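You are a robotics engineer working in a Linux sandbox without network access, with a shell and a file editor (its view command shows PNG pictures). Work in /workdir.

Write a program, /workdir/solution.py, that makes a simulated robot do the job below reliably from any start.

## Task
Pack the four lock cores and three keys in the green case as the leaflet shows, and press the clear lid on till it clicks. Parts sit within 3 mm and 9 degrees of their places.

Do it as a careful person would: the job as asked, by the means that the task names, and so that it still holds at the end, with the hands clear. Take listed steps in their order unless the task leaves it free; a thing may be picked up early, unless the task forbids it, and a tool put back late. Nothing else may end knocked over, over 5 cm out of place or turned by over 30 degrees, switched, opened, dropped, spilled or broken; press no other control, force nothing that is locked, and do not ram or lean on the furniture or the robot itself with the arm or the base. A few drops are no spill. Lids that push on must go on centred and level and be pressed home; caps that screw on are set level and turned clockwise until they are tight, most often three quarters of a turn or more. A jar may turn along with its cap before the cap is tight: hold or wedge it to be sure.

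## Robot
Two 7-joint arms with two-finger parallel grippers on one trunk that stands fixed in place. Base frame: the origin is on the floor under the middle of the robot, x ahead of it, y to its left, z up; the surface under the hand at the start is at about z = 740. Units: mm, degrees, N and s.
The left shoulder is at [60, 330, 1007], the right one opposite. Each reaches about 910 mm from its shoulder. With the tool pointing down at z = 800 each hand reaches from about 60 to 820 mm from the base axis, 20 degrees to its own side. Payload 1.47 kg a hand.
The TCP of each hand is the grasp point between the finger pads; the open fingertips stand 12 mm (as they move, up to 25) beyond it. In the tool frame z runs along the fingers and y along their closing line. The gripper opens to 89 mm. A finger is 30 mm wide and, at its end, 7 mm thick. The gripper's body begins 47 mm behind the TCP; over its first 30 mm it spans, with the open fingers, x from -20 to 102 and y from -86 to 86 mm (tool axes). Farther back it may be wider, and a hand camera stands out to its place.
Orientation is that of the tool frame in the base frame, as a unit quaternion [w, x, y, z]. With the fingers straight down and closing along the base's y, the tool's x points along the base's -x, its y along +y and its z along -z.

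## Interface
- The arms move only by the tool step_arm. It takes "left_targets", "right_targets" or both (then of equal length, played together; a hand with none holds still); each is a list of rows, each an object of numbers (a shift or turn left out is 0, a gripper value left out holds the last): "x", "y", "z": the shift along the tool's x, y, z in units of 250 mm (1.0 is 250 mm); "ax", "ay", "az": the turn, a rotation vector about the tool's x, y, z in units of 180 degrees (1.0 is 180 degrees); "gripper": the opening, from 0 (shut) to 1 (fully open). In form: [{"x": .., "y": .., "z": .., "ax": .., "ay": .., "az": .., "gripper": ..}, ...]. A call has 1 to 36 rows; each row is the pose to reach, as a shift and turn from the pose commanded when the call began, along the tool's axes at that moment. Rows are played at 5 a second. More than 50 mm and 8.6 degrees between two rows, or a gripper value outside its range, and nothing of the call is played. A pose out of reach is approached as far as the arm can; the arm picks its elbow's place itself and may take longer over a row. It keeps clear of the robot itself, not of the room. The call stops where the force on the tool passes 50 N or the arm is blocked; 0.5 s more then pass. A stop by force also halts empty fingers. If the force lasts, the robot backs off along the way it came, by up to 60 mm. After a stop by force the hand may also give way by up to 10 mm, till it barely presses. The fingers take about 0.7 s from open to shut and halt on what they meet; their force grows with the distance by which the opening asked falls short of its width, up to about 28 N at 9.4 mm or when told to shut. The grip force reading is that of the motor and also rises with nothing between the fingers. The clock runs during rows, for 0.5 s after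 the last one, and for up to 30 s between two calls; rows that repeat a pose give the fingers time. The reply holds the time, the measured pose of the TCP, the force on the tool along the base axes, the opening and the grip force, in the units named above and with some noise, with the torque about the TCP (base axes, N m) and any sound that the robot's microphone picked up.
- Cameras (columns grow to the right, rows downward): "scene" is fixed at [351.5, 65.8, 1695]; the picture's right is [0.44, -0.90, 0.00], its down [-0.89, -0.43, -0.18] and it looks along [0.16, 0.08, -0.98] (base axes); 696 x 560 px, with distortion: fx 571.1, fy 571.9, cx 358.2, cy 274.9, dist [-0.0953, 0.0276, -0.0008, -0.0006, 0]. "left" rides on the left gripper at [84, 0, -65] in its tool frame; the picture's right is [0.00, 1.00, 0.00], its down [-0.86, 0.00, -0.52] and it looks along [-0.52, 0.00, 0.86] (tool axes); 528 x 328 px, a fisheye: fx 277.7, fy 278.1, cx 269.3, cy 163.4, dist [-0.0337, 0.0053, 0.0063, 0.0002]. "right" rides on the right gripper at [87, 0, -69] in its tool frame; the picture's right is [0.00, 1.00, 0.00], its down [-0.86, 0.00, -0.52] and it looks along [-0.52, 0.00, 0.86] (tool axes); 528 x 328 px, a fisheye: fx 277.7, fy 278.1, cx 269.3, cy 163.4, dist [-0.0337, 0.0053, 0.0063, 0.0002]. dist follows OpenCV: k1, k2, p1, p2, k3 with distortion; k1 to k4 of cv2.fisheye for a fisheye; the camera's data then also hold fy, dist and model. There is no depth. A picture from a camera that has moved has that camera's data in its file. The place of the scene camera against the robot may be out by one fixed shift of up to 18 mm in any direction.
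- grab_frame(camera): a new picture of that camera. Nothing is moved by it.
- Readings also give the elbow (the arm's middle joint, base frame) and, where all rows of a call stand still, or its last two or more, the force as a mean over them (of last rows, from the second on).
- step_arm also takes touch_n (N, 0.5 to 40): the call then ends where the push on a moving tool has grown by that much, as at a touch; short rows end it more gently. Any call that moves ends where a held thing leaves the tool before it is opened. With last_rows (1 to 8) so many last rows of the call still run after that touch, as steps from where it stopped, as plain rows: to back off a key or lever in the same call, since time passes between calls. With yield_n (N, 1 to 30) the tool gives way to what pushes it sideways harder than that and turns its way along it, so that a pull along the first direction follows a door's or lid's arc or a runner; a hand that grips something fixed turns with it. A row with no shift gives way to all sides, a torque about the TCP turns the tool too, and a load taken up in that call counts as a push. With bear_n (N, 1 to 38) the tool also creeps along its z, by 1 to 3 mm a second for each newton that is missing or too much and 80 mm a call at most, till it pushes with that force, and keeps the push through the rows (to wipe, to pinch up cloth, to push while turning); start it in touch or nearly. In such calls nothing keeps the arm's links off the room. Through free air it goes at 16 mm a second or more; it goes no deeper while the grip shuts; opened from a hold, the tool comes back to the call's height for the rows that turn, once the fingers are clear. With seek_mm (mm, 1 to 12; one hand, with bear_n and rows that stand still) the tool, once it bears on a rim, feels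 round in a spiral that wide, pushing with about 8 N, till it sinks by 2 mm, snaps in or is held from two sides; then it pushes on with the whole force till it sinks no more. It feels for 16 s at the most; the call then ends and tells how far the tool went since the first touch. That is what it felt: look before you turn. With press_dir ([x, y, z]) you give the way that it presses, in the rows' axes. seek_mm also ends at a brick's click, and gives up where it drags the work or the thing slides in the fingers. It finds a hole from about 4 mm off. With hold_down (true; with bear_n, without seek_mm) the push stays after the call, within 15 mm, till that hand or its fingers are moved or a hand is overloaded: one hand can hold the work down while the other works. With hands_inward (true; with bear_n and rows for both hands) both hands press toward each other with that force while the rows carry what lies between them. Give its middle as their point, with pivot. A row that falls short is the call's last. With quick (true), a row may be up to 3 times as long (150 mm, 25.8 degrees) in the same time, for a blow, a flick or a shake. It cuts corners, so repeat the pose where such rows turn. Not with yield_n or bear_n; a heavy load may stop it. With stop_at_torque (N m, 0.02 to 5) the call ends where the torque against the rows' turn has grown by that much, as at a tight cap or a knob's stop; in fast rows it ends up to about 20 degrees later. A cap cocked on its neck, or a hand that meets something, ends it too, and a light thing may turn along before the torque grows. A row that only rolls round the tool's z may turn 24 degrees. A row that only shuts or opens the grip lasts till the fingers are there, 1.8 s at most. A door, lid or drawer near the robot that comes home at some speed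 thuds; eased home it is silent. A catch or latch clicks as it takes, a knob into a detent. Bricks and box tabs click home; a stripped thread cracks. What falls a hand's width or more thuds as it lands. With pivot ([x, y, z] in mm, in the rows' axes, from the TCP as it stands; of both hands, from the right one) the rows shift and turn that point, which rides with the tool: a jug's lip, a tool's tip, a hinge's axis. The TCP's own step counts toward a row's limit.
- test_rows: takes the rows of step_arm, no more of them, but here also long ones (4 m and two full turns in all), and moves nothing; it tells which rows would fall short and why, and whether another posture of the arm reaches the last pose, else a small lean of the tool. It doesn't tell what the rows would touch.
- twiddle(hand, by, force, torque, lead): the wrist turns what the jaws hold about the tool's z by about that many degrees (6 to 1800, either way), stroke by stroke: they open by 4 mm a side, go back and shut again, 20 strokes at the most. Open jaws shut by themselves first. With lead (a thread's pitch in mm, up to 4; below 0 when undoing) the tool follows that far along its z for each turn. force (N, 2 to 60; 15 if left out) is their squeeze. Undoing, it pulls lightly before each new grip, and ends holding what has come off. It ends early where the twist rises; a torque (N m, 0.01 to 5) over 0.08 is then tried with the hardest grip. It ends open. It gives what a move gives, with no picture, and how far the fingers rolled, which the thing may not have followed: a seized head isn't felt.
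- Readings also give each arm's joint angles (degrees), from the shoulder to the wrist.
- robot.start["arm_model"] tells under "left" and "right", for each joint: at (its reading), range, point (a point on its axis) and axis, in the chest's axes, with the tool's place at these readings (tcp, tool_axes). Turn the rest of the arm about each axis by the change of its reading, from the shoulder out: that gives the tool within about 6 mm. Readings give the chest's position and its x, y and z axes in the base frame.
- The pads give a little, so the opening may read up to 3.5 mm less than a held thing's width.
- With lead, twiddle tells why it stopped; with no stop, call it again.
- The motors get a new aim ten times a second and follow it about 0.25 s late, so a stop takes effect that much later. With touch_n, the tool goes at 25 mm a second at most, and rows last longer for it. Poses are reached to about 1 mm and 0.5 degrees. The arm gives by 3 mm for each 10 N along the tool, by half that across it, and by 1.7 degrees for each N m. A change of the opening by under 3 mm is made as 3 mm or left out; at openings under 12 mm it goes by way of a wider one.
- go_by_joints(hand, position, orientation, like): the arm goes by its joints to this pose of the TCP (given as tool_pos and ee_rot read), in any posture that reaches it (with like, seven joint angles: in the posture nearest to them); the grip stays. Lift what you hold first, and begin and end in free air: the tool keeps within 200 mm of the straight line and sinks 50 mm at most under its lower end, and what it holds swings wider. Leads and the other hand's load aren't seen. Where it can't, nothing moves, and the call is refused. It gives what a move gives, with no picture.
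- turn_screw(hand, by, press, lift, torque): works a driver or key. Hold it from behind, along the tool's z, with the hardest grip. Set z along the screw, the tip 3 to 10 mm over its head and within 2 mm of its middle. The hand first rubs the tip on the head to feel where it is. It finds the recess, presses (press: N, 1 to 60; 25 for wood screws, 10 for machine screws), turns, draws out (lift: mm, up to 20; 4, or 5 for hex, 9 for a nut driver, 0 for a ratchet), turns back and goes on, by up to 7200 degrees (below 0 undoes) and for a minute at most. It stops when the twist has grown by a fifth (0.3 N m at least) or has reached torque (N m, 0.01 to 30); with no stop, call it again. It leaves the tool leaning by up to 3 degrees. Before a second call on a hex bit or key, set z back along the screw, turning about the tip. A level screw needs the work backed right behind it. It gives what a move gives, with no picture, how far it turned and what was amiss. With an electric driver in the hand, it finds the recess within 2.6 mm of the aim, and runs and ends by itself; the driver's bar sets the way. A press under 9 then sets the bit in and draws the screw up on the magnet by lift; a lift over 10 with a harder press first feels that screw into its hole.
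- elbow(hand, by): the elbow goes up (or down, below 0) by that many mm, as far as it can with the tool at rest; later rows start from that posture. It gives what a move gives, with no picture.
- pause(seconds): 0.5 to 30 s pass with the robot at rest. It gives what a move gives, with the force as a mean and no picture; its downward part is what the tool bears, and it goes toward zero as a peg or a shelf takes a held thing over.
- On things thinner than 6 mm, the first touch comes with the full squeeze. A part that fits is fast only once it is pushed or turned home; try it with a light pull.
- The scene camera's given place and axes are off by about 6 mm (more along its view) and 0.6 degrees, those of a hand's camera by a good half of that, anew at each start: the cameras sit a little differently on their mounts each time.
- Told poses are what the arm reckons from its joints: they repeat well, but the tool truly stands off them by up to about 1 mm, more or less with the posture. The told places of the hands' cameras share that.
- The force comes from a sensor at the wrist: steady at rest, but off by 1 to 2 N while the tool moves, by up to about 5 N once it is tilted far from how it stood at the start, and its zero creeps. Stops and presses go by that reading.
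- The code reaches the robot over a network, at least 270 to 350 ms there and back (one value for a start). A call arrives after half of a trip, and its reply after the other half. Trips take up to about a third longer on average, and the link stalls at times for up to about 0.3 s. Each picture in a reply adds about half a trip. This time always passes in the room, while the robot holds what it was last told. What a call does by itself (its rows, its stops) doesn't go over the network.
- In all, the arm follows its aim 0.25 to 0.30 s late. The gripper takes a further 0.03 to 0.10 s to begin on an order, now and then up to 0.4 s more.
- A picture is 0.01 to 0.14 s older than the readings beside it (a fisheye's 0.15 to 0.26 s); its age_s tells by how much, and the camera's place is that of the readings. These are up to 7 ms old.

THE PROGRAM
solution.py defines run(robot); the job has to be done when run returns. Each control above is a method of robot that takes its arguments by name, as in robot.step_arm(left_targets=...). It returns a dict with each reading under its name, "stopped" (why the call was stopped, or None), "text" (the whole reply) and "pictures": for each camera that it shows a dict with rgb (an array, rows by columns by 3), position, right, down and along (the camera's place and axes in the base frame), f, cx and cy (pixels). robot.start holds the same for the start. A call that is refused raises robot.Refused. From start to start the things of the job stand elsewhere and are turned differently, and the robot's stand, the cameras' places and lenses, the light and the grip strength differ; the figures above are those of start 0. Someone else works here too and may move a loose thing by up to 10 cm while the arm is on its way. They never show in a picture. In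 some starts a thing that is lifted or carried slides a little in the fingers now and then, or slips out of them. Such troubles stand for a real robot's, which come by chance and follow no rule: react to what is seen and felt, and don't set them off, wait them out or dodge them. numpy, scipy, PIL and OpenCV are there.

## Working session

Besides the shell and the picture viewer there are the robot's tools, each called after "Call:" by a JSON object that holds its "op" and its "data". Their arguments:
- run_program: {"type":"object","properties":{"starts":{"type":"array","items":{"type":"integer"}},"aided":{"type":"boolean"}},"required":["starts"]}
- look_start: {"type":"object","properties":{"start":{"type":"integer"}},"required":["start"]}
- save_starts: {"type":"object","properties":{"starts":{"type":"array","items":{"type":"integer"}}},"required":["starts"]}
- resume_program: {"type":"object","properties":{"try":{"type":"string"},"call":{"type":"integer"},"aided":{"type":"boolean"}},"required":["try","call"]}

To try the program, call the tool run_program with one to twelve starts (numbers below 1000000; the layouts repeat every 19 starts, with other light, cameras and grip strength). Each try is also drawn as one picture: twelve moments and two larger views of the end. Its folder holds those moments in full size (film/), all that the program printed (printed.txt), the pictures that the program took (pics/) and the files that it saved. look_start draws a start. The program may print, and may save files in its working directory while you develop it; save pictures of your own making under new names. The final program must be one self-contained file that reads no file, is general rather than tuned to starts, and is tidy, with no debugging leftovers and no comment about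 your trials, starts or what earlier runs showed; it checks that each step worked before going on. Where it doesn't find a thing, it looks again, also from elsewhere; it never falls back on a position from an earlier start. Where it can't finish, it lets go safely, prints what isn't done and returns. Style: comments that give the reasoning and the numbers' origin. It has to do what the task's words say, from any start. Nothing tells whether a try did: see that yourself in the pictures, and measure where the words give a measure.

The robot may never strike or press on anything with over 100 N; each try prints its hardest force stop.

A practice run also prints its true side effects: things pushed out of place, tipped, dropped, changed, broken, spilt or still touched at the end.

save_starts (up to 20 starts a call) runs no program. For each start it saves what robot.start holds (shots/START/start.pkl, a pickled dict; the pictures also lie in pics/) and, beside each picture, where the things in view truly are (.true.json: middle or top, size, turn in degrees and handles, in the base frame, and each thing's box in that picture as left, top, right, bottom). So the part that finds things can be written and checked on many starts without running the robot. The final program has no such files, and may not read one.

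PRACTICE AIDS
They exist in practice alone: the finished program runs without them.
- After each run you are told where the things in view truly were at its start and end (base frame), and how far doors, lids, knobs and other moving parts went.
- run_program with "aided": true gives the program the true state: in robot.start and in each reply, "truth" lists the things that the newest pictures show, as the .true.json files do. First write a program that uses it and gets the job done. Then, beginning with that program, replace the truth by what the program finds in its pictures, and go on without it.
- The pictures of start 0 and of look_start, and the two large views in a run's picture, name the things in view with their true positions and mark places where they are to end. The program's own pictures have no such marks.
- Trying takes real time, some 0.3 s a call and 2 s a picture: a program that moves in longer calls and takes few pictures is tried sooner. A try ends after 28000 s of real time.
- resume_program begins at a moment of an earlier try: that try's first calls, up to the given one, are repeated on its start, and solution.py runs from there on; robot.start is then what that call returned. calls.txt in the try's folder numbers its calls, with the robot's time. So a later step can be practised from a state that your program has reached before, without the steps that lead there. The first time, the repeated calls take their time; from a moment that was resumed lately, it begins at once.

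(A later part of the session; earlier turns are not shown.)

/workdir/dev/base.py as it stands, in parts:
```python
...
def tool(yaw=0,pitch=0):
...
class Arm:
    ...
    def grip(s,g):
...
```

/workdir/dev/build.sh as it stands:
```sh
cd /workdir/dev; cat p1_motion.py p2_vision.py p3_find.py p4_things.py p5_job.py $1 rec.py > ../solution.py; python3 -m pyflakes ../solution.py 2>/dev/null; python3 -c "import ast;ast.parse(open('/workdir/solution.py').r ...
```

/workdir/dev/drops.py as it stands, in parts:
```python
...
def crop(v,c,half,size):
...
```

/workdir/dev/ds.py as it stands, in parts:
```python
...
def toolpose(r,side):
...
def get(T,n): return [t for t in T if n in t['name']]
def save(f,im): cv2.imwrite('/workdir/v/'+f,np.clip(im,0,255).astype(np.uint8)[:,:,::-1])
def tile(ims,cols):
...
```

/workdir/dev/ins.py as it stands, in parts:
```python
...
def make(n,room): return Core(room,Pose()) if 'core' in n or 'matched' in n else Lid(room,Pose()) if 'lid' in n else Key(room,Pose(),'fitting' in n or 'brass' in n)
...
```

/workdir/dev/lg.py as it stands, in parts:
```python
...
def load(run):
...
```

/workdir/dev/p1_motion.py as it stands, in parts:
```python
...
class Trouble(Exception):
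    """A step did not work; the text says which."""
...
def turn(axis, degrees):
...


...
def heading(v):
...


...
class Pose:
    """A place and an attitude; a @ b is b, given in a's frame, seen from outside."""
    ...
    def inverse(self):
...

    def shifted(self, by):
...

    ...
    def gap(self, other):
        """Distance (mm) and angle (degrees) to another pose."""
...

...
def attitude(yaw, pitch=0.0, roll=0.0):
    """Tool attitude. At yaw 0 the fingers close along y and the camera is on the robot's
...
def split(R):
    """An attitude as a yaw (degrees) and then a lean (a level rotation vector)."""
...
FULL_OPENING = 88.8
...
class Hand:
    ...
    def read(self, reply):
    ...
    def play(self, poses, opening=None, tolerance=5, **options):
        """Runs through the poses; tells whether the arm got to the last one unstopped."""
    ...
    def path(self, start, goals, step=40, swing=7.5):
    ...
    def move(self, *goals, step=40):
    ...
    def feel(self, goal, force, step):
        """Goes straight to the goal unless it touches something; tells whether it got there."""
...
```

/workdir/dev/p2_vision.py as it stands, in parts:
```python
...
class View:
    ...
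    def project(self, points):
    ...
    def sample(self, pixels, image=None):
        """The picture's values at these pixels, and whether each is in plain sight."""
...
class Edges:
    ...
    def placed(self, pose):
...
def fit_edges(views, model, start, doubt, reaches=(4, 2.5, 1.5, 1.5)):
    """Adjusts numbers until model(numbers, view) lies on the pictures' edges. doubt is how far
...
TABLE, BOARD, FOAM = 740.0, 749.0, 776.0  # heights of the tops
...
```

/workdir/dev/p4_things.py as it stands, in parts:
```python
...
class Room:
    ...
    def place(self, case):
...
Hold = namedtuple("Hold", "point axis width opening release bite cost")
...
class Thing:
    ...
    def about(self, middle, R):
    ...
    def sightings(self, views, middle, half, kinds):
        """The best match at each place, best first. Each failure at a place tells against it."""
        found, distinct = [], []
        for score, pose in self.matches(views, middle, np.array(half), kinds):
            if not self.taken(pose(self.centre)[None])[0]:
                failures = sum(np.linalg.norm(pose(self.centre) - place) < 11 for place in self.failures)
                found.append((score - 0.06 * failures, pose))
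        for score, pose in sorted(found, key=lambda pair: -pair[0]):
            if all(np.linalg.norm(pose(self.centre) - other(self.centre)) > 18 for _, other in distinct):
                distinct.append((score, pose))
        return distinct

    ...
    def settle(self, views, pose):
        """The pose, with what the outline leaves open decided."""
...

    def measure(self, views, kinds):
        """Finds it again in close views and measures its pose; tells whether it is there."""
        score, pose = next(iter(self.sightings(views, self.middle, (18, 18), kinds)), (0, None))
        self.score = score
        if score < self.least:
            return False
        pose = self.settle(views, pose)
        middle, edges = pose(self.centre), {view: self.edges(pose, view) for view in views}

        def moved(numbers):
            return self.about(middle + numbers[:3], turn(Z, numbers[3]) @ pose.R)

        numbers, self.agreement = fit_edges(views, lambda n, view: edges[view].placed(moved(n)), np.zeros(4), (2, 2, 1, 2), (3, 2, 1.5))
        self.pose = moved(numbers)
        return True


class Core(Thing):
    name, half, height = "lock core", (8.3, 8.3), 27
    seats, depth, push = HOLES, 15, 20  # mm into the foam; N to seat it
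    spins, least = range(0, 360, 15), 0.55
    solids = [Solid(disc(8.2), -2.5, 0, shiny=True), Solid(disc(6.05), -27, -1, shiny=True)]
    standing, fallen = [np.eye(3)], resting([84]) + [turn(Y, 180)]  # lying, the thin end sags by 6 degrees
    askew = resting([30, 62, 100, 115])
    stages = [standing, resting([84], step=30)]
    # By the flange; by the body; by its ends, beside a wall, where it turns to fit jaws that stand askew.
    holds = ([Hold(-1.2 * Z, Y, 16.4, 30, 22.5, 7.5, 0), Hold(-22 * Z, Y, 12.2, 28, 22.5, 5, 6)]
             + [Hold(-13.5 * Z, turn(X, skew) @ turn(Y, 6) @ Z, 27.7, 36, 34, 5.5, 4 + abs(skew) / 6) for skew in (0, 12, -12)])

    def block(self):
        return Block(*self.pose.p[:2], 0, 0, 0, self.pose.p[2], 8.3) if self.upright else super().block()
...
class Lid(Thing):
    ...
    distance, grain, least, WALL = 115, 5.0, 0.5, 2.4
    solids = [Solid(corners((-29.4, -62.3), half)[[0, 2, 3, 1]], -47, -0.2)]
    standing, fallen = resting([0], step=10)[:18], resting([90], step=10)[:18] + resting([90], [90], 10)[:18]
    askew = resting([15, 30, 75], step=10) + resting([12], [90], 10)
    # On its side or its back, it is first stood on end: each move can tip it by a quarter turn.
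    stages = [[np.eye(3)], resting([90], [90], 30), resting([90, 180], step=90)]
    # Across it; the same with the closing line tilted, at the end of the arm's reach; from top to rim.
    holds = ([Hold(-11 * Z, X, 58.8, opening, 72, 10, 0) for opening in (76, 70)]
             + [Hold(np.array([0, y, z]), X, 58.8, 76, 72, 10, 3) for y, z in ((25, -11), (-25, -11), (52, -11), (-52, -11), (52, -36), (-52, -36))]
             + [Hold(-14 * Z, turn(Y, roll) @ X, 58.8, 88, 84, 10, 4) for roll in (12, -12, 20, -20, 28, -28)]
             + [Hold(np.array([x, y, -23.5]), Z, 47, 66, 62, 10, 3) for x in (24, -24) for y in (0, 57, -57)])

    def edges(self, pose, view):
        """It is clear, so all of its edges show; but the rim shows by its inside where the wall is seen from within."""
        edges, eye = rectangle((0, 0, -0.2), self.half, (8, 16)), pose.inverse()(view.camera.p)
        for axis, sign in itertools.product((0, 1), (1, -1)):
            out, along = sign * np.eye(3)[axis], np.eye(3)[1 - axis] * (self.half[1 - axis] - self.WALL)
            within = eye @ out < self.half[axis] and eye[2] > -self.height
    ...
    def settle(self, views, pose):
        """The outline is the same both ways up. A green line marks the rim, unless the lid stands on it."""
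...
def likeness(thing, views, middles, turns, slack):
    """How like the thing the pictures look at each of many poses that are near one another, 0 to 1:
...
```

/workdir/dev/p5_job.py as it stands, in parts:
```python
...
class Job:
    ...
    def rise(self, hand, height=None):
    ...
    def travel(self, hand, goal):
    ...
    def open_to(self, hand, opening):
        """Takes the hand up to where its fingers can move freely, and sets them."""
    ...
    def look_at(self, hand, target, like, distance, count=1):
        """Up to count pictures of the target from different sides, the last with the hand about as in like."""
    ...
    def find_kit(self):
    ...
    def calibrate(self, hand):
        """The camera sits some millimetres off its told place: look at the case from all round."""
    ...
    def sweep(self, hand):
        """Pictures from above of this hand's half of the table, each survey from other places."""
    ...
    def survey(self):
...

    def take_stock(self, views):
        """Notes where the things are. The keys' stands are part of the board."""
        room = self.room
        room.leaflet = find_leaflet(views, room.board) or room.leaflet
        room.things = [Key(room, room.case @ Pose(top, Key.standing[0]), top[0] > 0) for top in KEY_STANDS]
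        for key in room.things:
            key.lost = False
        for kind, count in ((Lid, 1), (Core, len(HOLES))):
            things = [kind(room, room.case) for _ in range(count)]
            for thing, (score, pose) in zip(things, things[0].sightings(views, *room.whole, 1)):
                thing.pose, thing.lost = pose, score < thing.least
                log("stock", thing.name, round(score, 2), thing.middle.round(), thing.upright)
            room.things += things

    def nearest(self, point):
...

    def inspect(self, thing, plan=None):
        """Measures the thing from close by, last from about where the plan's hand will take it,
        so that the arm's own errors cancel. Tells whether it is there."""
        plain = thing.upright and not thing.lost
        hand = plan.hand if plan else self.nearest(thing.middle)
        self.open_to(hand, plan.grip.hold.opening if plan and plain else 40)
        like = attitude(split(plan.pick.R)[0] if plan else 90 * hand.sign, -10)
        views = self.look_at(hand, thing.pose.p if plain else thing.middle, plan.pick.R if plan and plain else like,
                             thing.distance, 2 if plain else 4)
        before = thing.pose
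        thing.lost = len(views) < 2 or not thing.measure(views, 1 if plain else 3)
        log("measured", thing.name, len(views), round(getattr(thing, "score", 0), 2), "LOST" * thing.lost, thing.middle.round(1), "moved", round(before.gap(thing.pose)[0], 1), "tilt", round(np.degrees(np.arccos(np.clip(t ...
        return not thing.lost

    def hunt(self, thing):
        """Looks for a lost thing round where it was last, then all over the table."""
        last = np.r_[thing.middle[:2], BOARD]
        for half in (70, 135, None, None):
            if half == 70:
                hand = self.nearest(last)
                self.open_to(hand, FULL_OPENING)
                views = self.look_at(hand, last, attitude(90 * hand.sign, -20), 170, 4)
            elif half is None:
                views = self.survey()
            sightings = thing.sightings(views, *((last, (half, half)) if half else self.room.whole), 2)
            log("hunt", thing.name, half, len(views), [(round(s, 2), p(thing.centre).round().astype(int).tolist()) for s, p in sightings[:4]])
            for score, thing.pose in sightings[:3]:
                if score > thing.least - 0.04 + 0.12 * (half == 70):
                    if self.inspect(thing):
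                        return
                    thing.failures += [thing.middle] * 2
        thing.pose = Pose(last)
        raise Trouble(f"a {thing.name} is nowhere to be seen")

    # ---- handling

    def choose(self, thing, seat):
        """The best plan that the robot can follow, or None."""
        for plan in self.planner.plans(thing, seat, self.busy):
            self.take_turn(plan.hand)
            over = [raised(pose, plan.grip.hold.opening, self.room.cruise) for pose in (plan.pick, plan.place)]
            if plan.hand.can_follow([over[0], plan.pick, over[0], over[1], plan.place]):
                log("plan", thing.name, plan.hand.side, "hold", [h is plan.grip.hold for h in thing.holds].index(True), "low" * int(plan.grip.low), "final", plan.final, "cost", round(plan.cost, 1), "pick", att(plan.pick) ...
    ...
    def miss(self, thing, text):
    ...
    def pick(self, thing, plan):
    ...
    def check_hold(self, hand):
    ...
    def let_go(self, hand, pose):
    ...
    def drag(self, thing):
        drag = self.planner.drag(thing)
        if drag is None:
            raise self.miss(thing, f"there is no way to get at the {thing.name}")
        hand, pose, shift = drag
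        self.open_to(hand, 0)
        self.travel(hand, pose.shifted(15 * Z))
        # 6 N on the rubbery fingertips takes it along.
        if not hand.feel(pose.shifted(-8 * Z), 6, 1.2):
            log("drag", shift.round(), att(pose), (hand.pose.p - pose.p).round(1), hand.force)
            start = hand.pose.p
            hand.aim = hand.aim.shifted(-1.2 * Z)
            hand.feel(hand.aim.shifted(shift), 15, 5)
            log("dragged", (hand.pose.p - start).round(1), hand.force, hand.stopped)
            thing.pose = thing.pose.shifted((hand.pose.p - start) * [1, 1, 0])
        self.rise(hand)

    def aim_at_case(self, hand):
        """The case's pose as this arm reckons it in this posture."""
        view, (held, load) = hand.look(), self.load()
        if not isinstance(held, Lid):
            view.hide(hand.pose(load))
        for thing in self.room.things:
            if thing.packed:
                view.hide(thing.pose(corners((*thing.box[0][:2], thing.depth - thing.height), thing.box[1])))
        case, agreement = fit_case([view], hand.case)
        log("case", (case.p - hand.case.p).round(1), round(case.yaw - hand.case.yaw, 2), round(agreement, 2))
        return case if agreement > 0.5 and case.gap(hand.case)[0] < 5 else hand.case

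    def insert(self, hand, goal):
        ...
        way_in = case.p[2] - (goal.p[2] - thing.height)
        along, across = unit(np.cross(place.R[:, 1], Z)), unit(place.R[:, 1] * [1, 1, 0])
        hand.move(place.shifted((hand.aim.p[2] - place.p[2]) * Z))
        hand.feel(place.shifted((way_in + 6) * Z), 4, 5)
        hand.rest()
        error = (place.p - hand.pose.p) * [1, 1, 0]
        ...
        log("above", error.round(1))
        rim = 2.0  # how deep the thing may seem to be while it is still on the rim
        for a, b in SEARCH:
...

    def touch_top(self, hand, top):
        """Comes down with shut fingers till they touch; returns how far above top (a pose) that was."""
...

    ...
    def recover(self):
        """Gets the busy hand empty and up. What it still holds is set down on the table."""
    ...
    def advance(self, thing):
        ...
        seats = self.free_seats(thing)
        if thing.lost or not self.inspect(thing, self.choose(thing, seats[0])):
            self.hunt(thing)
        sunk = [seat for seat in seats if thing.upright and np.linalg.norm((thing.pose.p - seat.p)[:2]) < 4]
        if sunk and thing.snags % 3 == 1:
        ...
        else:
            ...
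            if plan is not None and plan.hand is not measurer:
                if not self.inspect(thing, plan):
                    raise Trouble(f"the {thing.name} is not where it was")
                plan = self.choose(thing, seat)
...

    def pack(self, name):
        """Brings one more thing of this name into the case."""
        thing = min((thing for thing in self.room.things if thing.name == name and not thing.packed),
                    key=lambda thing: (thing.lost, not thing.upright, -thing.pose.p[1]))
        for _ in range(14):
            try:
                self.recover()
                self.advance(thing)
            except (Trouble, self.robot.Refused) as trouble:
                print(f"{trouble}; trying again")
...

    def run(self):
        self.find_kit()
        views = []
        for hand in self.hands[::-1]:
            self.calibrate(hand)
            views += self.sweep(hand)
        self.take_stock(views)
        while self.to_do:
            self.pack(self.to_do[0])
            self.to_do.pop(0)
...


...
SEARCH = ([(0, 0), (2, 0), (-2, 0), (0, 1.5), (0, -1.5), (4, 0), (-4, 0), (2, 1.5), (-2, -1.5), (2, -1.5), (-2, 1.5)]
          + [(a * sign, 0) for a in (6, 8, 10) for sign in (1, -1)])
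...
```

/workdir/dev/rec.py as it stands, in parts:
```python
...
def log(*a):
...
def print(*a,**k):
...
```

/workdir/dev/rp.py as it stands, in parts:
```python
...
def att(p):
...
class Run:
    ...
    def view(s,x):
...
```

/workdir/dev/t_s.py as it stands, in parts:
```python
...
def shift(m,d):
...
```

```bash
cd /workdir/dev && python3 - <<'E'
import lg,glob,numpy as np
S=set()
for d in sorted(glob.glob('/workdir/runs/01[58]*/log.pkl')):
    L=lg.load(d[:-8])
    for n,a,r in L:
        for t in r.get('truth') or []:
            if 'key' in t['name'] and t.get('tilt',0)>20: S.add((t['name'][:3],t['tilt'],tuple(t['foot_top_z']),tuple(t['size'])))
for s in sorted(S): print(s)
E
```

```text
('bla', 21, (775.0, 822.0), (22.0, 5.0, 48.0))
('bla', 21, (781.0, 828.0), (22.0, 5.0, 48.0))
('bla', 23, (782.0, 829.0), (22.0, 5.0, 48.0))
('bla', 24, (775.0, 821.0), (22.0, 5.0, 48.0))
('bla', 24, (782.0, 828.0), (22.0, 5.0, 48.0))
('bla', 26, (775.0, 821.0), (22.0, 5.0, 48.0))
('bla', 26, (782.0, 827.0), (22.0, 5.0, 48.0))
('bla', 30, (775.0, 819.0), (22.0, 5.0, 48.0))
('bla', 30, (783.0, 828.0), (22.0, 5.0, 48.0))
('bla', 30, (784.0, 828.0), (22.0, 5.0, 48.0))
('bla', 33, (775.0, 818.0), (22.0, 5.0, 48.0))
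('bla', 33, (785.0, 828.0), (22.0, 5.0, 48.0))
('bla', 34, (785.0, 828.0), (22.0, 5.0, 48.0))
('bla', 41, (775.0, 814.0), (22.0, 5.0, 48.0))
('bla', 41, (788.0, 828.0), (22.0, 5.0, 48.0))
('bla', 56, (773.0, 804.0), (22.0, 5.0, 48.0))
('bla', 87, (748.0, 768.0), (22.0, 5.0, 48.0))
('bla', 89, (749.0, 755.0), (22.0, 5.0, 48.0))
('bla', 90, (740.0, 745.0), (22.0, 5.0, 48.0))
('bla', 90, (746.0, 751.0), (22.0, 5.0, 48.0))
('bla', 90, (749.0, 754.0), (22.0, 5.0, 48.0))
('bla', 90, (749.0, 757.0), (22.0, 5.0, 48.0))
('bla', 90, (749.0, 767.0), (22.0, 5.0, 48.0))
('bla', 90, (763.0, 768.0), (22.0, 5.0, 48.0))
('bla', 90, (765.0, 770.0), (22.0, 5.0, 48.0))
('bla', 90, (776.0, 781.0), (22.0, 5.0, 48.0))
('bla', 90, (776.0, 798.0), (22.0, 5.0, 48.0))
('bla', 90, (824.0, 829.0), (22.0, 5.0, 48.0))
('bla', 90, (825.0, 830.0), (22.0, 5.0, 48.0))
('bla', 90, (827.0, 832.0), (22.0, 5.0, 48.0))
('bla', 93, (776.0, 783.0), (22.0, 5.0, 48.0))
('bla', 102, (748.0, 780.0), (22.0, 5.0, 48.0))
('bla', 110, (749.0, 770.0), (22.0, 5.0, 48.0))
('bla', 127, (769.0, 815.0), (22.0, 5.0, 48.0))
('bla', 163, (749.0, 796.0), (22.0, 5.0, 48.0))
('bla', 165, (749.0, 797.0), (22.0, 5.0, 48.0))
('bla', 172, (739.0, 790.0), (22.0, 5.0, 48.0))
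('fit', 75, (741.0, 775.0), (22.0, 3.0, 48.0))
('fit', 82, (744.0, 765.0), (22.0, 3.0, 48.0))
('fit', 86, (748.0, 756.0), (22.0, 3.0, 48.0))
('fit', 88, (748.0, 757.0), (22.0, 3.0, 48.0))
('fit', 90, (740.0, 743.0), (22.0, 3.0, 48.0))
('fit', 90, (747.0, 749.0), (22.0, 3.0, 48.0))
('fit', 90, (749.0, 752.0), (22.0, 3.0, 48.0))
('fit', 90, (764.0, 767.0), (22.0, 3.0, 48.0))
('fit', 90, (826.0, 828.0), (22.0, 3.0, 48.0))
('fit', 90, (826.0, 829.0), (22.0, 3.0, 48.0))
('fit', 121, (747.0, 791.0), (22.0, 3.0, 48.0))
```

```bash
cd /workdir/dev && python3 - <<'E'
from ds import *
for run,a,b,s in(('018_start88',492,520,'right'),('018_start90',452,480,'right')):
  L=lg.load(run)
  for i in range(a,b):
    n,_,r=L[i]
    T=[t for t in r.get('truth') or [] if 'key' in t['name'] and (t['centre'][2]>783 or t['centre'][2]<770)]
    if s+'_tool_pos' in r: tp=toolpose(r,s)
    if T: print(i,n,r.get('tag')[:2],tp.inverse()(T[0]['centre']).round(1),T[0]['centre'],T[0].get('tilt'),T[0]['yaw'],round(np.degrees(np.arcsin(-tp.R[2,0])),1),r.get(s+'_gripper_width'))
E
```

```text
Traceback (most recent call last):
  File "<stdin>", line 8, in <module>
NameError: name 'tp' is not defined. Did you mean: 'np'?
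```

```bash
cd /workdir/dev && python3 - <<'E'
from ds import *
for run,a,b,s in(('018_start88',490,520,'right'),('018_start90',455,480,'right')):
  L=lg.load(run); tp=Pose()
  for i in range(a,b):
    n,_,r=L[i]
    T=[t for t in r.get('truth') or [] if 'key' in t['name'] and (t['centre'][2]>783 or t['centre'][2]<770)]
    if s+'_tool_pos' in r: tp=toolpose(r,s)
    if T: print(i,n,r.get('tag')[:2],tp.inverse()(T[0]['centre']).round(1),T[0]['centre'],T[0].get('tilt'),T[0]['yaw'],round(np.degrees(np.arcsin(-tp.R[2,0])),1),r.get(s+'_gripper_width'))
E
```

```text
490 step_arm ['play', 'move'] [-34.3  -0.7  50.2] [389.0, 92.0, 742.0] 90 65.0 -64.9 32.0
491 pause ['rest', 'look'] [-34.1  -1.2  50.3] [389.0, 92.0, 742.0] 90 65.0 -64.8 32.0
492 grab_frame ['look', 'pick'] [-34.1  -1.2  50.3] [389.0, 92.0, 742.0] 90 65.0 -64.8 None
493 step_arm ['play', 'feel'] [-9.7 -1.6 38.5] [389.0, 92.0, 742.0] 90 65.0 -64.8 32.0
494 step_arm ['play', 'feel'] [-7.2 -1.4 37.8] [389.0, 92.0, 742.0] 90 65.0 -64.8 32.0
495 step_arm ['play', 'move'] [-7.1 -1.4 37.8] [389.0, 92.0, 742.0] 90 65.0 -64.7 32.0
496 pause ['rest', 'pick'] [-7.2 -1.4 37.7] [389.0, 92.0, 742.0] 90 65.0 -64.7 32.0
497 step_arm ['play', 'set_opening'] [-7.5 -0.7 37.4] [389.0, 91.0, 743.0] 90 66.0 -65.3 22.0
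498 step_arm ['play', 'move'] [-7.6 -1.  37.6] [389.0, 91.0, 828.0] 90 66.0 -65.2 22.0
499 test_rows ['can_follow', 'travel'] [-8.6 -1.  38. ] [389.0, 91.0, 827.0] 90 66.0 -65.2 None
500 step_arm ['play', 'move'] [-9.9 -0.2 39.1] [551.0, -29.0, 851.0] 6 90.0 24.7 22.0
501 pause ['rest', 'look'] [-10.   -0.1  38.7] [551.0, -29.0, 851.0] 6 90.0 24.8 22.0
502 grab_frame ['look', 'aim_at_case'] [-10.   -0.1  38.7] [551.0, -29.0, 851.0] 6 90.0 24.8 None
503 step_arm ['play', 'move'] [-8.9 -0.7 39.1] [552.0, -31.0, 850.0] 6 90.0 24.8 22.0
504 step_arm ['play', 'feel'] [-9.3 -0.8 39.4] [552.0, -30.0, 806.0] 6 90.0 24.8 22.0
505 pause ['rest', 'insert'] [-9.7 -0.  38.6] [552.0, -31.0, 807.0] 6 90.0 24.8 22.0
506 step_arm ['play', 'move'] [-9.5 -0.2 38.5] [551.0, -31.0, 807.0] 6 90.0 25.1 22.0
507 step_arm ['play', 'feel'] [-10.1  -0.   39.1] [550.0, -31.0, 800.0] 7 90.0 25.1 22.0
508 step_arm ['play', 'move'] [-10.1   0.2  39. ] [550.0, -31.0, 803.0] 7 90.0 25.1 22.0
509 step_arm ['play', 'move'] [-9.8 -0.7 38.7] [549.0, -30.0, 803.0] 7 90.0 25.1 22.0
510 step_arm ['play', 'feel'] [-10.1  -0.5  39. ] [549.0, -30.0, 800.0] 9 90.0 25.1 22.0
511 step_arm ['play', 'move'] [-10.6  -0.6  39.2] [548.0, -30.0, 803.0] 9 90.0 25.1 22.0
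512 step_arm ['play', 'move'] [-10.    0.4  38.6] [552.0, -31.0, 803.0] 8 90.0 24.8 22.0
513 step_arm ['play', 'feel'] [-10.9   0.   39. ] [552.0, -31.0, 800.0] 10 90.0 24.8 22.0
514 step_arm ['play', 'move'] [-10.8   0.1  39. ] [552.0, -31.0, 803.0] 10 90.0 24.8 22.0
515 step_arm ['play', 'move'] [-10.8  -0.8  39. ] [549.0, -32.0, 803.0] 10 90.0 25.1 22.0
516 step_arm ['play', 'feel'] [-11.2  -0.8  39.8] [549.0, -32.0, 799.0] 13 90.0 25.2 22.0
517 step_arm ['play', 'move'] [-11.6  -0.1  38.8] [548.0, -32.0, 804.0] 13 90.0 25.1 22.0
518 step_arm ['play', 'move'] [-11.5  -0.9  39.5] [548.0, -29.0, 803.0] 13 90.0 25.3 22.0
519 step_arm ['play', 'feel'] [-12.1  -0.6  39.6] [548.0, -29.0, 799.0] 14 90.0 25.0 22.0
```

```bash
cd /workdir/runs && for s in 86 90 93 95; do echo == $s; sed -n '/INJECT/,$p' 018_start$s/log.txt | awk '/INJECT/{c=9} c>0{print; c--}' | grep -v "dropped on\|case \[\|above\|ground\|gripped" | cut -c1-150; done; sed -n '/INJECT lid/,$p' 018_start86/log.txt | grep -v "press\|ground\|gripped" | cut -c1-150 | tail -n +7
```

```text
== 86
[136|216] INJECT lock core 1 7 [651.  143.1 870.2]
[155|249] hunt lock core 70 4 [((0.96), [652, 143, 762]), ((0.46), [676, 96, 774]), ((0.45), [615, 95, 774])]
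[172|284] measured lock core 4 0.87  [651.9 143.9 762.5] moved 0.9 tilt 0 0
[173|284] plan lock core left hold 0  final True cost 4.7 pick (-75, 12, 12) place (-90, 12, 12) goal [-12.1  13.9  16. ]
[192|330] poke 0 0 True 10.4 of 11.0 [-0.1  0.4 -0.1] [-0.2  0.2  0.6]
[368|633] INJECT brass key 3 3 [ 654.6 -117.4  884.6]
[388|662] hunt brass key 70 4 [((0.76), [652, -119, 779]), ((0.48), [664, -103, 771]), ((0.47), [653, -104, 796]), ((0.31), [667, -51, 786])]
[406|701] measured brass key 4 0.84  [ 651.2 -119.3  779.7] moved 1.1 tilt 0 0
[407|701] plan brass key right hold 1  final True cost 13.2 pick (180, 0, 0) place (-180, 0, 0) goal [ 15.2 -37.9  31. ]
[425|740] poke 0 0 False 1.8 of 17.0 [-0.3  0.2  0.7] [ 1.2 -0.5 15.2]
[458|799] INJECT lid 5 6 [657.6 -72.  872.7]
[477|827] hunt lid 70 4 [((0.47), [637, -77, 786]), ((0.39), [640, -75, 818]), ((0.39), [701, -81, 785]), ((0.38), [687, -80, 805])]
[477|827] hunt lid 135 4 [((0.72), [758, -85, 772]), ((0.48), [637, -77, 786]), ((0.44), [755, -111, 772]), ((0.39), [640, -75, 818])]
[494|864] measured lid 4 0.65  [756.7 -84.6 773.2] moved 46.3 tilt 180 -4
[495|864] plan lid right hold 0 low final False cost 12.4 pick (86, 36, 36) place (90, 54, -54) goal [-149.8  -64.2   26.3]
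[510|912] set down [ 0.4 -1.3  1.4] [-0.6 -0.8  1.1] 59.3
== 90
[135|230] INJECT lock core 2 5 [530.8 101.8 870.4]
[154|258] hunt lock core 70 4 [((1.05), [535, 100, 762]), ((0.47), [515, 145, 774]), ((0.46), [515, 94, 774])]
[171|289] measured lock core 4 0.99  [535.5 101.1 762.5] moved 0.9 tilt 0 0
[174|314] plan lock core right hold 0  final True cost 6.1 pick (-180, 6, 6) place (90, 6, 6) goal [-12.1  13.9  16. ]
[183|331] measured lock core 2 1.06  [534.9 100.7 762.4] moved 0.6 tilt 0 0
[184|331] plan lock core right hold 0  final True cost 4.7 pick (165, 0, 0) place (90, 0, 0) goal [-12.1  13.9  16. ]
[387|721] INJECT brass key 3 3 [555.2 -68.3 884.3]
[406|748] hunt brass key 70 4 [((0.69), [554, -71, 779]), ((0.43), [563, -54, 787]), ((0.3), [556, -72, 800]), ((0.23), [537, -59, 800])]
[424|786] measured brass key 4 0.82  [555.  -70.7 779.2] moved 0.6 tilt 0 0
[429|801] felt -0.1 [ 0.4 -0.1  0.8] (-90, 0, 0)
[433|807] plan lid left hold 0  final True cost 1.0 pick (-74, 0, 0) place (-90, 0, 0) goal [ 0.  0. 32.]
[442|821] measured lid 2 0.65  [661.5 107.  771.5] moved 1.1 tilt 0 0
[443|821] plan lid left hold 0  final True cost 0.0 pick (-75, 0, 0) place (-90, 0, 0) goal [ 0.  0. 32.]
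[454|843] INJECT lid 3 5 [589.   24.7 873.1]
[474|878] hunt lid 70 4 [((0.55), [542, -31, 800]), ((0.39), [544, -23, 817]), ((0.35), [630, 29, 772]), ((0.34), [544, -5, 817])]
[474|878] hunt lid 135 4 [((0.7), [687, 36, 772]), ((0.66), [542, -32, 800]), ((0.4), [733, -67, 778]), ((0.39), [544, -23, 817])]
[492|924] measured lid 4 0.68  [686.1  34.8 772.8] moved 46.7 tilt 180 6
[493|924] plan lid left hold 0 low final False cost 10.8 pick (96, 30, -30) place (90, 60, 60) goal [-150.8  142.4   26.3]
[507|981] set down [0.4 0.7 0.7] [ 0.1 -0.6  0.1] 59.2
[512|998] plan lid right hold 0  final False cost 10.8 pick (-90, 30, 30) place (90, 60, -60) goal [-149.7  -41.1   11. ]
== 93
[315|573] INJECT brass key 3 3 [553.7 -17.  884.6]
[334|601] hunt brass key 70 4 [((0.71), [552, -17, 779]), ((0.4), [566, -27, 771]), ((0.36), [564, -3, 787]), ((0.3), [554, -17, 800])]
[351|636] measured brass key 4 0.74  [552.  -17.4 778.6] moved 0.6 tilt 0 0
[356|650] felt -1.2 [0.3 0.3 0.6] (90, 0, 0)
[358|652] plan lid left hold 0  final True cost 0.4 pick (84, 0, 0) place (90, 0, 0) goal [ 0.  0. 32.]
[367|669] measured lid 2 0.67  [699.  126.4 772.5] moved 0.6 tilt 0 0
[368|669] plan lid left hold 0  final True cost 0.4 pick (85, 0, 0) place (90, 0, 0) goal [ 0.  0. 32.]
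== 95
[375|689] INJECT brass key 1 3 [567.1 -34.5 885.4]
[394|716] hunt brass key 70 4 [((0.56), [548, -36, 750]), ((0.43), [564, 37, 781]), ((0.37), [525, -54, 763]), ((0.34), [566, 19, 771])]
[394|716] hunt brass key 135 4 [((0.55), [548, -36, 750]), ((0.42), [566, 44, 769]), ((0.41), [564, 32, 786]), ((0.35), [525, -50, 763])]
[412|772] measured brass key 4 0.81  [548.3 -36.1 750.9] moved 0.5 tilt 90 179
[413|772] plan brass key right hold 1 low final False cost 16.6 pick (179, 12, -12) place (-155, 12, -12) goal [-171.3  110.4  -34.5]
[429|808] set down [0.3 1.  0.9] [ 0.4 -0.1 -0.2] 22.0
[510|912] set down [ 0.4 -1.3  1.4] [-0.6 -0.8  1.1] 59.3
[513|915] plan lid right hold 0  final False cost 9.9 pick (90, 18, 18) place (90, 72, -72) goal [-149.8  -40.7   11. ]
[530|945] measured lid 4 0.65  [ 489.6 -120.4  802.1] moved 1.2 tilt 90 -91
[531|945] plan lid right hold 0  final False cost 10.0 pick (89, 18, 18) place (90, 72, -72) goal [-149.8  -40.7   11. ]
[538|973] >> the fingers met something on the way to the lid; trying again
[540|975] plan lid right hold 0  final False cost 10.4 pick (89, 24, 24) place (90, 66, -66) goal [-149.8  -40.7   11. ]
[557|1007] measured lid 4 0.58  [ 490.2 -120.3  802.4] moved 0.8 tilt 90 -90
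[558|1007] plan lid right hold 1  final False cost 10.4 pick (90, 55, 55) place (90, 35, -35) goal [-149.8  -40.7   11. ]
[571|1051] set down [0.2 0.5 1.3] [-0.9 -0.4  1. ] 59.3
[574|1054] plan lid right hold 0  final True cost 0.0 pick (90, 0, 0) place (90, 0, 0) goal [ 0.  0. 32.]
[583|1079] measured lid 2 0.7  [ 490.  -117.5  763.2] moved 2.7 tilt 0 0
[584|1079] plan lid right hold 0  final True cost 0.0 pick (90, 0, 0) place (90, 0, 0) goal [ 0.  0. 32.]
[596|1100] case [-0.9 -1.4  1.2] -0.59 0.66
[599|1107] above [-0.3 -0.4 -0. ]
[601|1111] poke 0 0 False 1.4 of 15.0 [-0.5  0.2  1.6] [ 0.5  0.3 13.6]
[604|1117] poke 2 0 True 14.6 of 15.0 [2.8 1.  1.1] [0.2 0.1 0.4]
[611|1129] felt 0.1 [-0.4  0.2  1. ] (89, 0, 0)
[623|1144] ** step_arm None snap
[626|1149] felt again -1.1
[629|1157] >> The cores and keys are packed and the lid has clicked.
[629|1157] real 1736 cpu 139
```

```bash
cd /workdir/dev && python3 - <<'E'
s=open('p4_things.py').read()
s=s.replace('''        """The best match at each place, best first. Each failure at a place tells against it."""''','''        """The best match at each place, best first. Up to three failures near a place tell against it."""''')
s=s.replace('''                failures = sum(np.linalg.norm(pose(self.centre) - place) < 11 for place in self.failures)
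                found.append((score - 0.06 * failures, pose))''','''                failures = sum(np.linalg.norm(pose(self.centre) - place) < 18 for place in self.failures)
                found.append((score - 0.05 * min(failures, 3), pose))''')
old=s[s.index("    def measure(self, views, kinds):"):s.index("class Core(Thing):")]
new='''    def measure(self, views, kinds):
        """Finds it again in close views and measures its pose. Returns its likeness."""
        score, pose = next(iter(self.sightings(views, self.middle, (18, 18), kinds)), (0, None))
        if score >= self.least:
            pose = self.settle(views, pose)
            self.refine(views, lambda n: self.about(pose(self.centre) + n[:3], turn(Z, n[3]) @ pose.R), np.zeros(4), (2, 2, 1, 2))
        return score

    def refine(self, views, moved, start, doubt):
        """Fits the pose, given as moved(numbers), to the pictures' edges."""
        edges = {view: self.edges(moved(start), view) for view in views}
        self.pose = moved(fit_edges(views, lambda n, view: edges[view].placed(moved(n)), start, doubt, (3, 2, 1.5))[0])

    def gauge(self, view, tool, hold):
        """Measures its pose between the pads, where it can slide and pivot. Returns its likeness."""
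        pose, pivot = self.pose, self.pose(hold.point)

        def moved(numbers):
            R = turn(tool.R[:, 1], numbers[2])
            return Pose(pivot + tool.R @ (numbers[0], 0, numbers[1]) + R @ (pose.p - pivot), R @ pose.R)

        trials = np.array(list(itertools.product(range(-3, 4), range(-3, 4), range(-24, 25, 2))), float)
        trials = trials[np.argsort(np.abs(trials).sum(1))]
        poses = [moved(trial) for trial in trials]
        scores = np.nan_to_num(likeness(self, [view], np.array([p(self.centre) for p in poses]), np.array([p.R for p in poses]), 0)[0])
        self.refine([view], moved, trials[scores.argmax()], (0.7, 0.7, 3))
        return scores.max()


'''
s=s.replace(old,new)
s=s.replace("""             + [Hold(-14 * Z, turn(Y, roll) @ X, 58.8, 88, 84, 10, 4) for roll in (12, -12, 20, -20, 28, -28)]""",
"""             + [Hold(z * Z, turn(Y, roll) @ X, 58.8, 88, 84, 10, 4) for z in (-14, -33) for roll in (12, -12, 20, -20, 28, -28)]""")
s=s.replace("for y, z in ((25, -11), (-25, -11), (52, -11), (-52, -11), (52, -36), (-52, -36))]","for y in (0, 25, -25, 52, -52) for z in (-11, -36) if (y, z) != (0, -11)]")
open('p4_things.py','w').write(s)
E
cat > t_24.py <<'E'
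from ins import *
for run in ('018_start88','018_start90','018_start86','018_start95','018_start89','018_start93','016_start81'):
  r=Run(run)
  for x in r.shots:
    if 'aim_at_case' not in x['tag']: continue
    T=[t for t in x['truth'] if 'key' in t['name'] and t['centre'][2]>820]
    if not T or not 20<x['opening']<24: continue
    tr=T[0]; t=make(tr['name'],r.room); r.room.things=[]; v=r.view(x); c=np.array(tr['centre'])
    for err in ((0,0,0),(1.5,1,6),(-1,-1.5,-8)):
        R=turn(x['tool'].R[:,1],err[2])@r.room.case.R; t.pose=t.about(c+x['tool'].R@(err[0],0,err[1]),R)
        s=t.gauge(v,x['tool'],t.holds[1]); up=t.pose.R[:,2]
        print(run,x['i'],tr['name'][:3],att(x['tool']),'true tilt',tr.get('tilt'),'score %.2f'%s,'tilt x %.1f'%np.degrees(np.arcsin(up[0])),'middle-true',(t.middle-c).round(1),'tip',(t.pose((0,0,-48))-c).round(1))
E
python3 -W ignore t_24.py
```

```text
018_start88 502 bla (-180, 25, 25) true tilt 6 score 0.42 tilt x 6.4 middle-true [-3.9 -0.  -1.9] tip [ -6.5  -0.  -25.8]
018_start88 502 bla (-180, 25, 25) true tilt 6 score 0.41 tilt x 7.9 middle-true [-5.2 -0.  -2.4] tip [ -8.5  -0.1 -26.2]
018_start88 502 bla (-180, 25, 25) true tilt 6 score 0.41 tilt x 10.6 middle-true [-1.  -0.  -0.3] tip [ -5.4  -0.  -23.9]
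018_start86 420 fit (-180, 0, 0) true tilt 4 score 0.69 tilt x 0.8 middle-true [-3.4 -0.  -2.7] tip [ -3.7  -0.  -26.7]
018_start86 420 fit (-180, 0, 0) true tilt 4 score 0.70 tilt x 0.8 middle-true [-3.5 -0.  -2.7] tip [ -3.8  -0.  -26.7]
018_start86 420 fit (-180, 0, 0) true tilt 4 score 0.69 tilt x 1.5 middle-true [-2.4 -0.  -1.5] tip [ -3.   -0.  -25.5]
018_start95 467 fit (0, 25, 25) true tilt 1 score 0.85 tilt x -0.9 middle-true [ 3.8 -0.  -0.4] tip [  4.2  -0.  -24.4]
018_start95 467 fit (0, 25, 25) true tilt 1 score 0.85 tilt x -2.0 middle-true [ 2.5 -0.   0.1] tip [  3.4  -0.  -23.9]
018_start95 467 fit (0, 25, 25) true tilt 1 score 0.82 tilt x -4.0 middle-true [ 2.5 -0.   0.2] tip [  4.2  -0.  -23.7]
016_start81 280 bla (180, 9, -9) true tilt 2 score 0.48 tilt x -1.1 middle-true [-2.4  0.  -2.5] tip [ -1.9   0.  -26.5]
016_start81 280 bla (180, 9, -9) true tilt 2 score 0.48 tilt x -0.3 middle-true [-1.1  0.  -0.6] tip [ -1.    0.  -24.6]
016_start81 280 bla (180, 9, -9) true tilt 2 score 0.50 tilt x -0.7 middle-true [-1.6  0.  -1.3] tip [ -1.3   0.  -25.3]
```

```bash
cd /workdir/dev && cat > t_25.py <<'E'
from ins import *
ims=[]
for run,i,tl in (('018_start88',502,6),('018_start86',420,4),('018_start95',467,-1),('016_start81',280,2)):
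    r=Run(run); x=[y for y in r.shots if y['i']==i][0]
    tr=[t for t in x['truth'] if 'key' in t['name'] and t['centre'][2]>820][0]; t=make(tr['name'],r.room); r.room.things=[]; v=r.view(x); c=np.array(tr['centre'])
    t.pose=t.about(c,turn(Y,tl)); im=crop(v,c,48,384); px=(v.project(t.pose(t.edges(t.pose,v).points))-v.project(c)+47.5)*4+1.5
    _,seen=v.sample(v.project(t.pose(t.edges(t.pose,v).points)))
    im=np.clip(255*(im/255.)**0.6,0,255).astype(np.uint8)
    for p,s in zip(px,seen): cv2.circle(im,tuple(np.round(p).astype(int)),1,(255,0,0) if s else (0,0,255),-1)
    ims.append(im)
save('a.png',tile(ims,4))
E
python3 t_25.py
```

```text
(no output)
```

View /workdir/v/a.png

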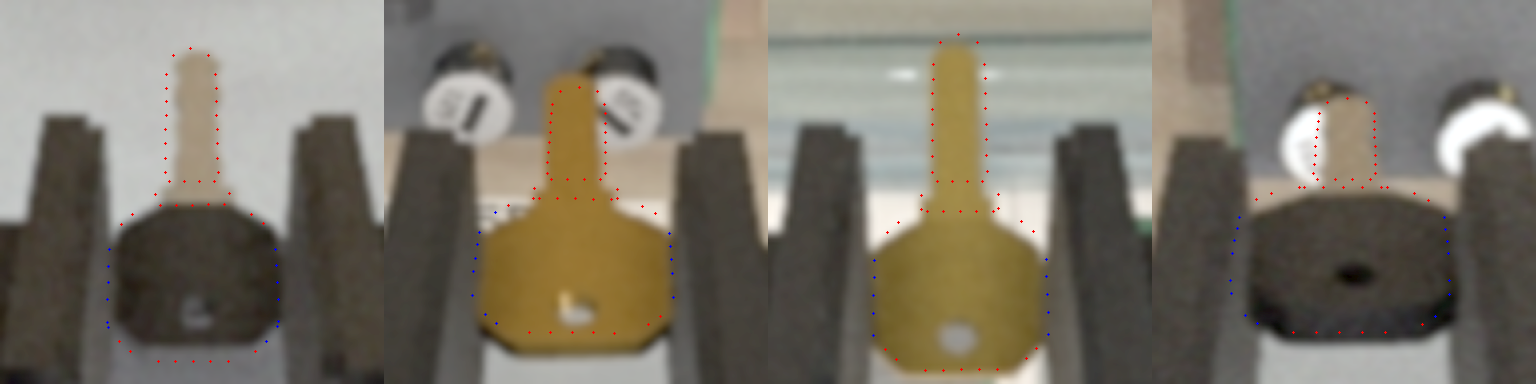

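```bash
cd /workdir/dev && python3 - <<'E'
s=open('p4_things.py').read()
old=s[s.index("    def measure(self, views, kinds):"):s.index("class Core(Thing):")]
new='''    def measure(self, views, kinds):
        """Finds it again in close views and, if it is there, measures its pose. Returns its likeness."""
        score, pose = next(iter(self.sightings(views, self.middle, (18, 18), kinds)), (0, None))
        if score < self.least:
            return score
        pose = self.settle(views, pose)
        middle, edges = pose(self.centre), {view: self.edges(pose, view) for view in views}

        def moved(numbers):
            return self.about(middle + numbers[:3], turn(Z, numbers[3]) @ pose.R)

        numbers, _ = fit_edges(views, lambda n, view: edges[view].placed(moved(n)), np.zeros(4), (2, 2, 1, 2), (3, 2, 1.5))
        self.pose = moved(numbers)
        return score


'''
s=s.replace(old,new)
open('p4_things.py','w').write(s)

s=open('p5_job.py').read()
old=s[s.index("    def inspect(self, thing, plan=None):"):s.index("    # ---- handling")]
new='''    def inspect(self, thing, plan=None):
        """Measures the thing from close by, last from about where the plan's hand will take it,
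        so that the arm's own errors cancel. Returns its likeness; it is lost if that is too low."""
        plain = thing.upright and not thing.lost
        hand = plan.hand if plan else self.nearest(thing.middle)
        self.open_to(hand, plan.grip.hold.opening if plan and plain else 40)
        like = attitude(split(plan.pick.R)[0] if plan else 90 * hand.sign, -10)
        views = self.look_at(hand, thing.pose.p if plain else thing.middle, plan.pick.R if plan and plain else like,
                             thing.distance, 2 if plain else 4)
        before = thing.pose
        score = thing.measure(views, 1 if plain else 3) if len(views) > 1 else 0
        thing.lost = score < thing.least
        log("measured", thing.name, len(views), round(score, 2), "LOST" * int(thing.lost), thing.middle.round(1), "moved", round(before.gap(thing.pose)[0], 1), "tilt", round(np.degrees(np.arccos(np.clip(thing.pose.R[2, 2], -1, 1)))), round(heading(thing.pose.R[:, 2])))
        return score

    def hunt(self, thing):
        """Looks for a lost thing round where it was last, then all over the table. Clutter can
        pass for it, but only just: such a find is taken only if nothing better turns up."""
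        last, finds = np.r_[thing.middle[:2], BOARD], []
        hand = self.nearest(last)
        self.open_to(hand, FULL_OPENING)
        views = self.look_at(hand, last, attitude(90 * hand.sign, -20), 170, 4)
        for half, kinds, margin in ((70, 3, 0.05), (135, 2, -0.04), (None, 2, -0.04), (None, 2, -0.04)):
            patch = (last, (half, half)) if half else self.room.whole
            sightings = thing.sightings(views if half else self.survey(), *patch, kinds)
            log("hunt", thing.name, half, len(views), [(round(s, 2), p(thing.centre).round().astype(int).tolist()) for s, p in sightings[:4]])
            for score, pose in sightings[:3]:
                if score > thing.least + margin and all(pose.gap(find)[0] > 8 for _, find in finds):
                    thing.pose, thing.lost = pose, True
                    finds.append((self.inspect(thing), thing.pose))
                    if finds[-1][0] > thing.least + 0.1:
                        return
            score, thing.pose = max(finds, key=lambda find: find[0], default=(0, None))
            thing.lost = score < thing.least
            if not thing.lost and not half:
                return
        thing.failures += [pose(thing.centre) for _, pose in finds]
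        thing.pose = Pose(last)
        raise Trouble(f"a {thing.name} is nowhere to be seen")

'''
s=s.replace(old,new)

old=s[s.index("        hand, pose, shift = drag\n"):s.index("    def aim_at_case")]
new='''        hand, pose, shift = drag
        self.open_to(hand, 0)
        self.travel(hand, pose.shifted(15 * Z))
        if hand.feel(pose.shifted(-8 * Z), 2.5, 1.2):
            raise self.miss(thing, f"the fingertips did not find the {thing.name}")
        log("drag", shift.round(), att(pose), (hand.pose.p - pose.p).round(1), hand.force)
        start = hand.pose.p
        # 6 N on the rubbery fingertips takes it along; the first rows let the push build up.
        hand.play([hand.aim] * 4 + hand.path(hand.aim, [hand.aim.shifted(shift)], 4), tolerance=0,
                  bear_n=6, touch_n=20, press_dir=(-hand.aim.R[2]).tolist())
        log("dragged", (hand.pose.p - start).round(1), hand.force, hand.stopped)
        thing.pose, thing.lost = thing.pose.shifted(0.7 * shift), True
        self.rise(hand)

'''
s=s.replace(old,new)

old=s[s.index("        rim = 2.0  # how deep"):s.index("    def touch_top")]
new='''        # A key that is held by its edges pivots under a small push, and its slot is narrow that way.
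        force, step, scale = (2.5, 0.7, 0.5) if grip.hold.cost else (7, 1.5, 1)
        rim = None  # how deep the thing seems to be when it is on the rim
        for a, b in SEARCH:
            spot = place.shifted(scale * a * along + b * across)
            hand.move(spot.shifted((hand.aim.p[2] - spot.p[2]) * Z))
            arrived = hand.feel(spot, force, step)
            self.check_hold(hand)
            depth = way_in - (hand.pose.p[2] - spot.p[2])
            log("poke", a, b, arrived, round(depth, 1), "of", round(way_in, 1), hand.force, (hand.pose.p - spot.p).round(1))
            if arrived or depth > (2 if rim is None else rim) + 4:
                return self.let_go(hand, goal.shifted((way_in - thing.depth) * Z))
            rim = depth if rim is None else rim
            if depth > rim + 2.5 * scale:
                break  # it is shifting in the fingers
            hand.move(hand.aim.shifted((3 + max(depth, 0)) * Z))
        raise Trouble(f"the {thing.name} did not go into its seat")

'''
s=s.replace(old,new)
s=s.replace('''        if thing.lost or not self.inspect(thing, self.choose(thing, seats[0])):
            self.hunt(thing)
''','''        if not thing.lost:
            self.inspect(thing, self.choose(thing, seats[0]))
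        if thing.lost:
            self.hunt(thing)
''')
s=s.replace('''                if not self.inspect(thing, plan):
''','''                if self.inspect(thing, plan) < thing.least:
''')
old=s[s.index("    def pack(self, name):"):s.index("            try:\n                self.recover()\n                self.advance")]
new='''    def pack(self, name):
        """Brings one more thing of this name into the case: the easiest, and another if that one snags often."""
        things = sorted((thing for thing in self.room.things if thing.name == name and not thing.packed),
                        key=lambda thing: (thing.lost, not thing.upright, -thing.pose.p[1]))
        for _ in range(20):
            thing = min(things, key=lambda thing: thing.snags // 4)
'''
s=s.replace(old,new)
s=s.replace('''        self.take_stock(views)
''','''        self.take_stock(views)
        del views
''') if False else s
old=s[s.index("    def run(self):\n        self.find_kit()"):s.index("        while self.to_do:")]
new='''    def run(self):
        self.find_kit()
        self.take_stock()
'''
s=s.replace(old,new)
s=s.replace('''    def take_stock(self, views):
        """Notes where the things are. The keys' stands are part of the board."""
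        room = self.room
''','''    def take_stock(self):
        """Notes where the things are. The keys' stands are part of the board."""
        room, views = self.room, []
        for hand in self.hands[::-1]:
            self.calibrate(hand)
            views += self.sweep(hand)
''')
open('p5_job.py','w').write(s)
E
grep -h "poke" ../runs/01[3-68]*/log.txt | grep False | awk '{print $3,$4,$6,$8}' | sort | uniq -c | sort -k2,2n -k3,3n -k4,4n | awk '{printf "%s,%s:%s/%s  ",$2,$3,$4,$5}'
```

```text
-6,0:10.7/21.0  -4,0:2.2/21.0  -2,-1.5:4.0/21.0  -2,0:0.2/11.0  -2,0:0.3/21.0  -2,0:0.4/15.0  -2,0:0.8/15.0  -2,0:1.2/11.0  -2,0:1.3/11.0  -2,0:1.6/15.0  -2,0:2.5/11.0  -2,0:3.1/11.0  -2,0:3.4/11.0  -2,0:6.9/15.0  -2,1.5:5.8/21.0  0,-1.5:1.3/21.0  0,0:-0.7/11.0  0,0:0.0/21.0  0,0:0.5/17.0  0,0:0.7/15.0  0,0:1.0/9.0  0,0:1.2/13.0  0,0:1.2/21.0  0,0:1.4/15.0  0,0:1.5/11.0  0,0:1.6/11.0  0,0:1.7/11.0  0,0:1.8/17.0  0,0:2.0/15.0  0,0:2.2/11.0  0,0:2.3/15.0  0,0:2.4/11.0  0,0:2.5/11.0  0,0:2.6/11.0  0,0:2.7/15.0  0,0:2.9/11.0  0,0:3.4/11.0  0,0:3.7/11.0  0,0:3.8/11.0  0,0:4.1/13.0  0,1.5:0.5/15.0  0,1.5:0.9/11.0  0,1.5:0.9/21.0  0,1.5:1.4/15.0  0,1.5:2.6/11.0  2,-1.5:4.1/21.0  2,0:-1.7/11.0  2,0:0.1/21.0  2,0:0.6/15.0  2,0:0.8/15.0  2,0:1.2/21.0  2,0:1.3/11.0  2,0:1.5/9.0  2,0:1.8/11.0  2,0:2.2/15.0  2,0:2.4/15.0  2,0:2.6/11.0  2,0:2.8/11.0  2,0:4.3/11.0  2,1.5:2.7/21.0  4,0:2.0/21.0  6,0:7.1/21.0  
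```

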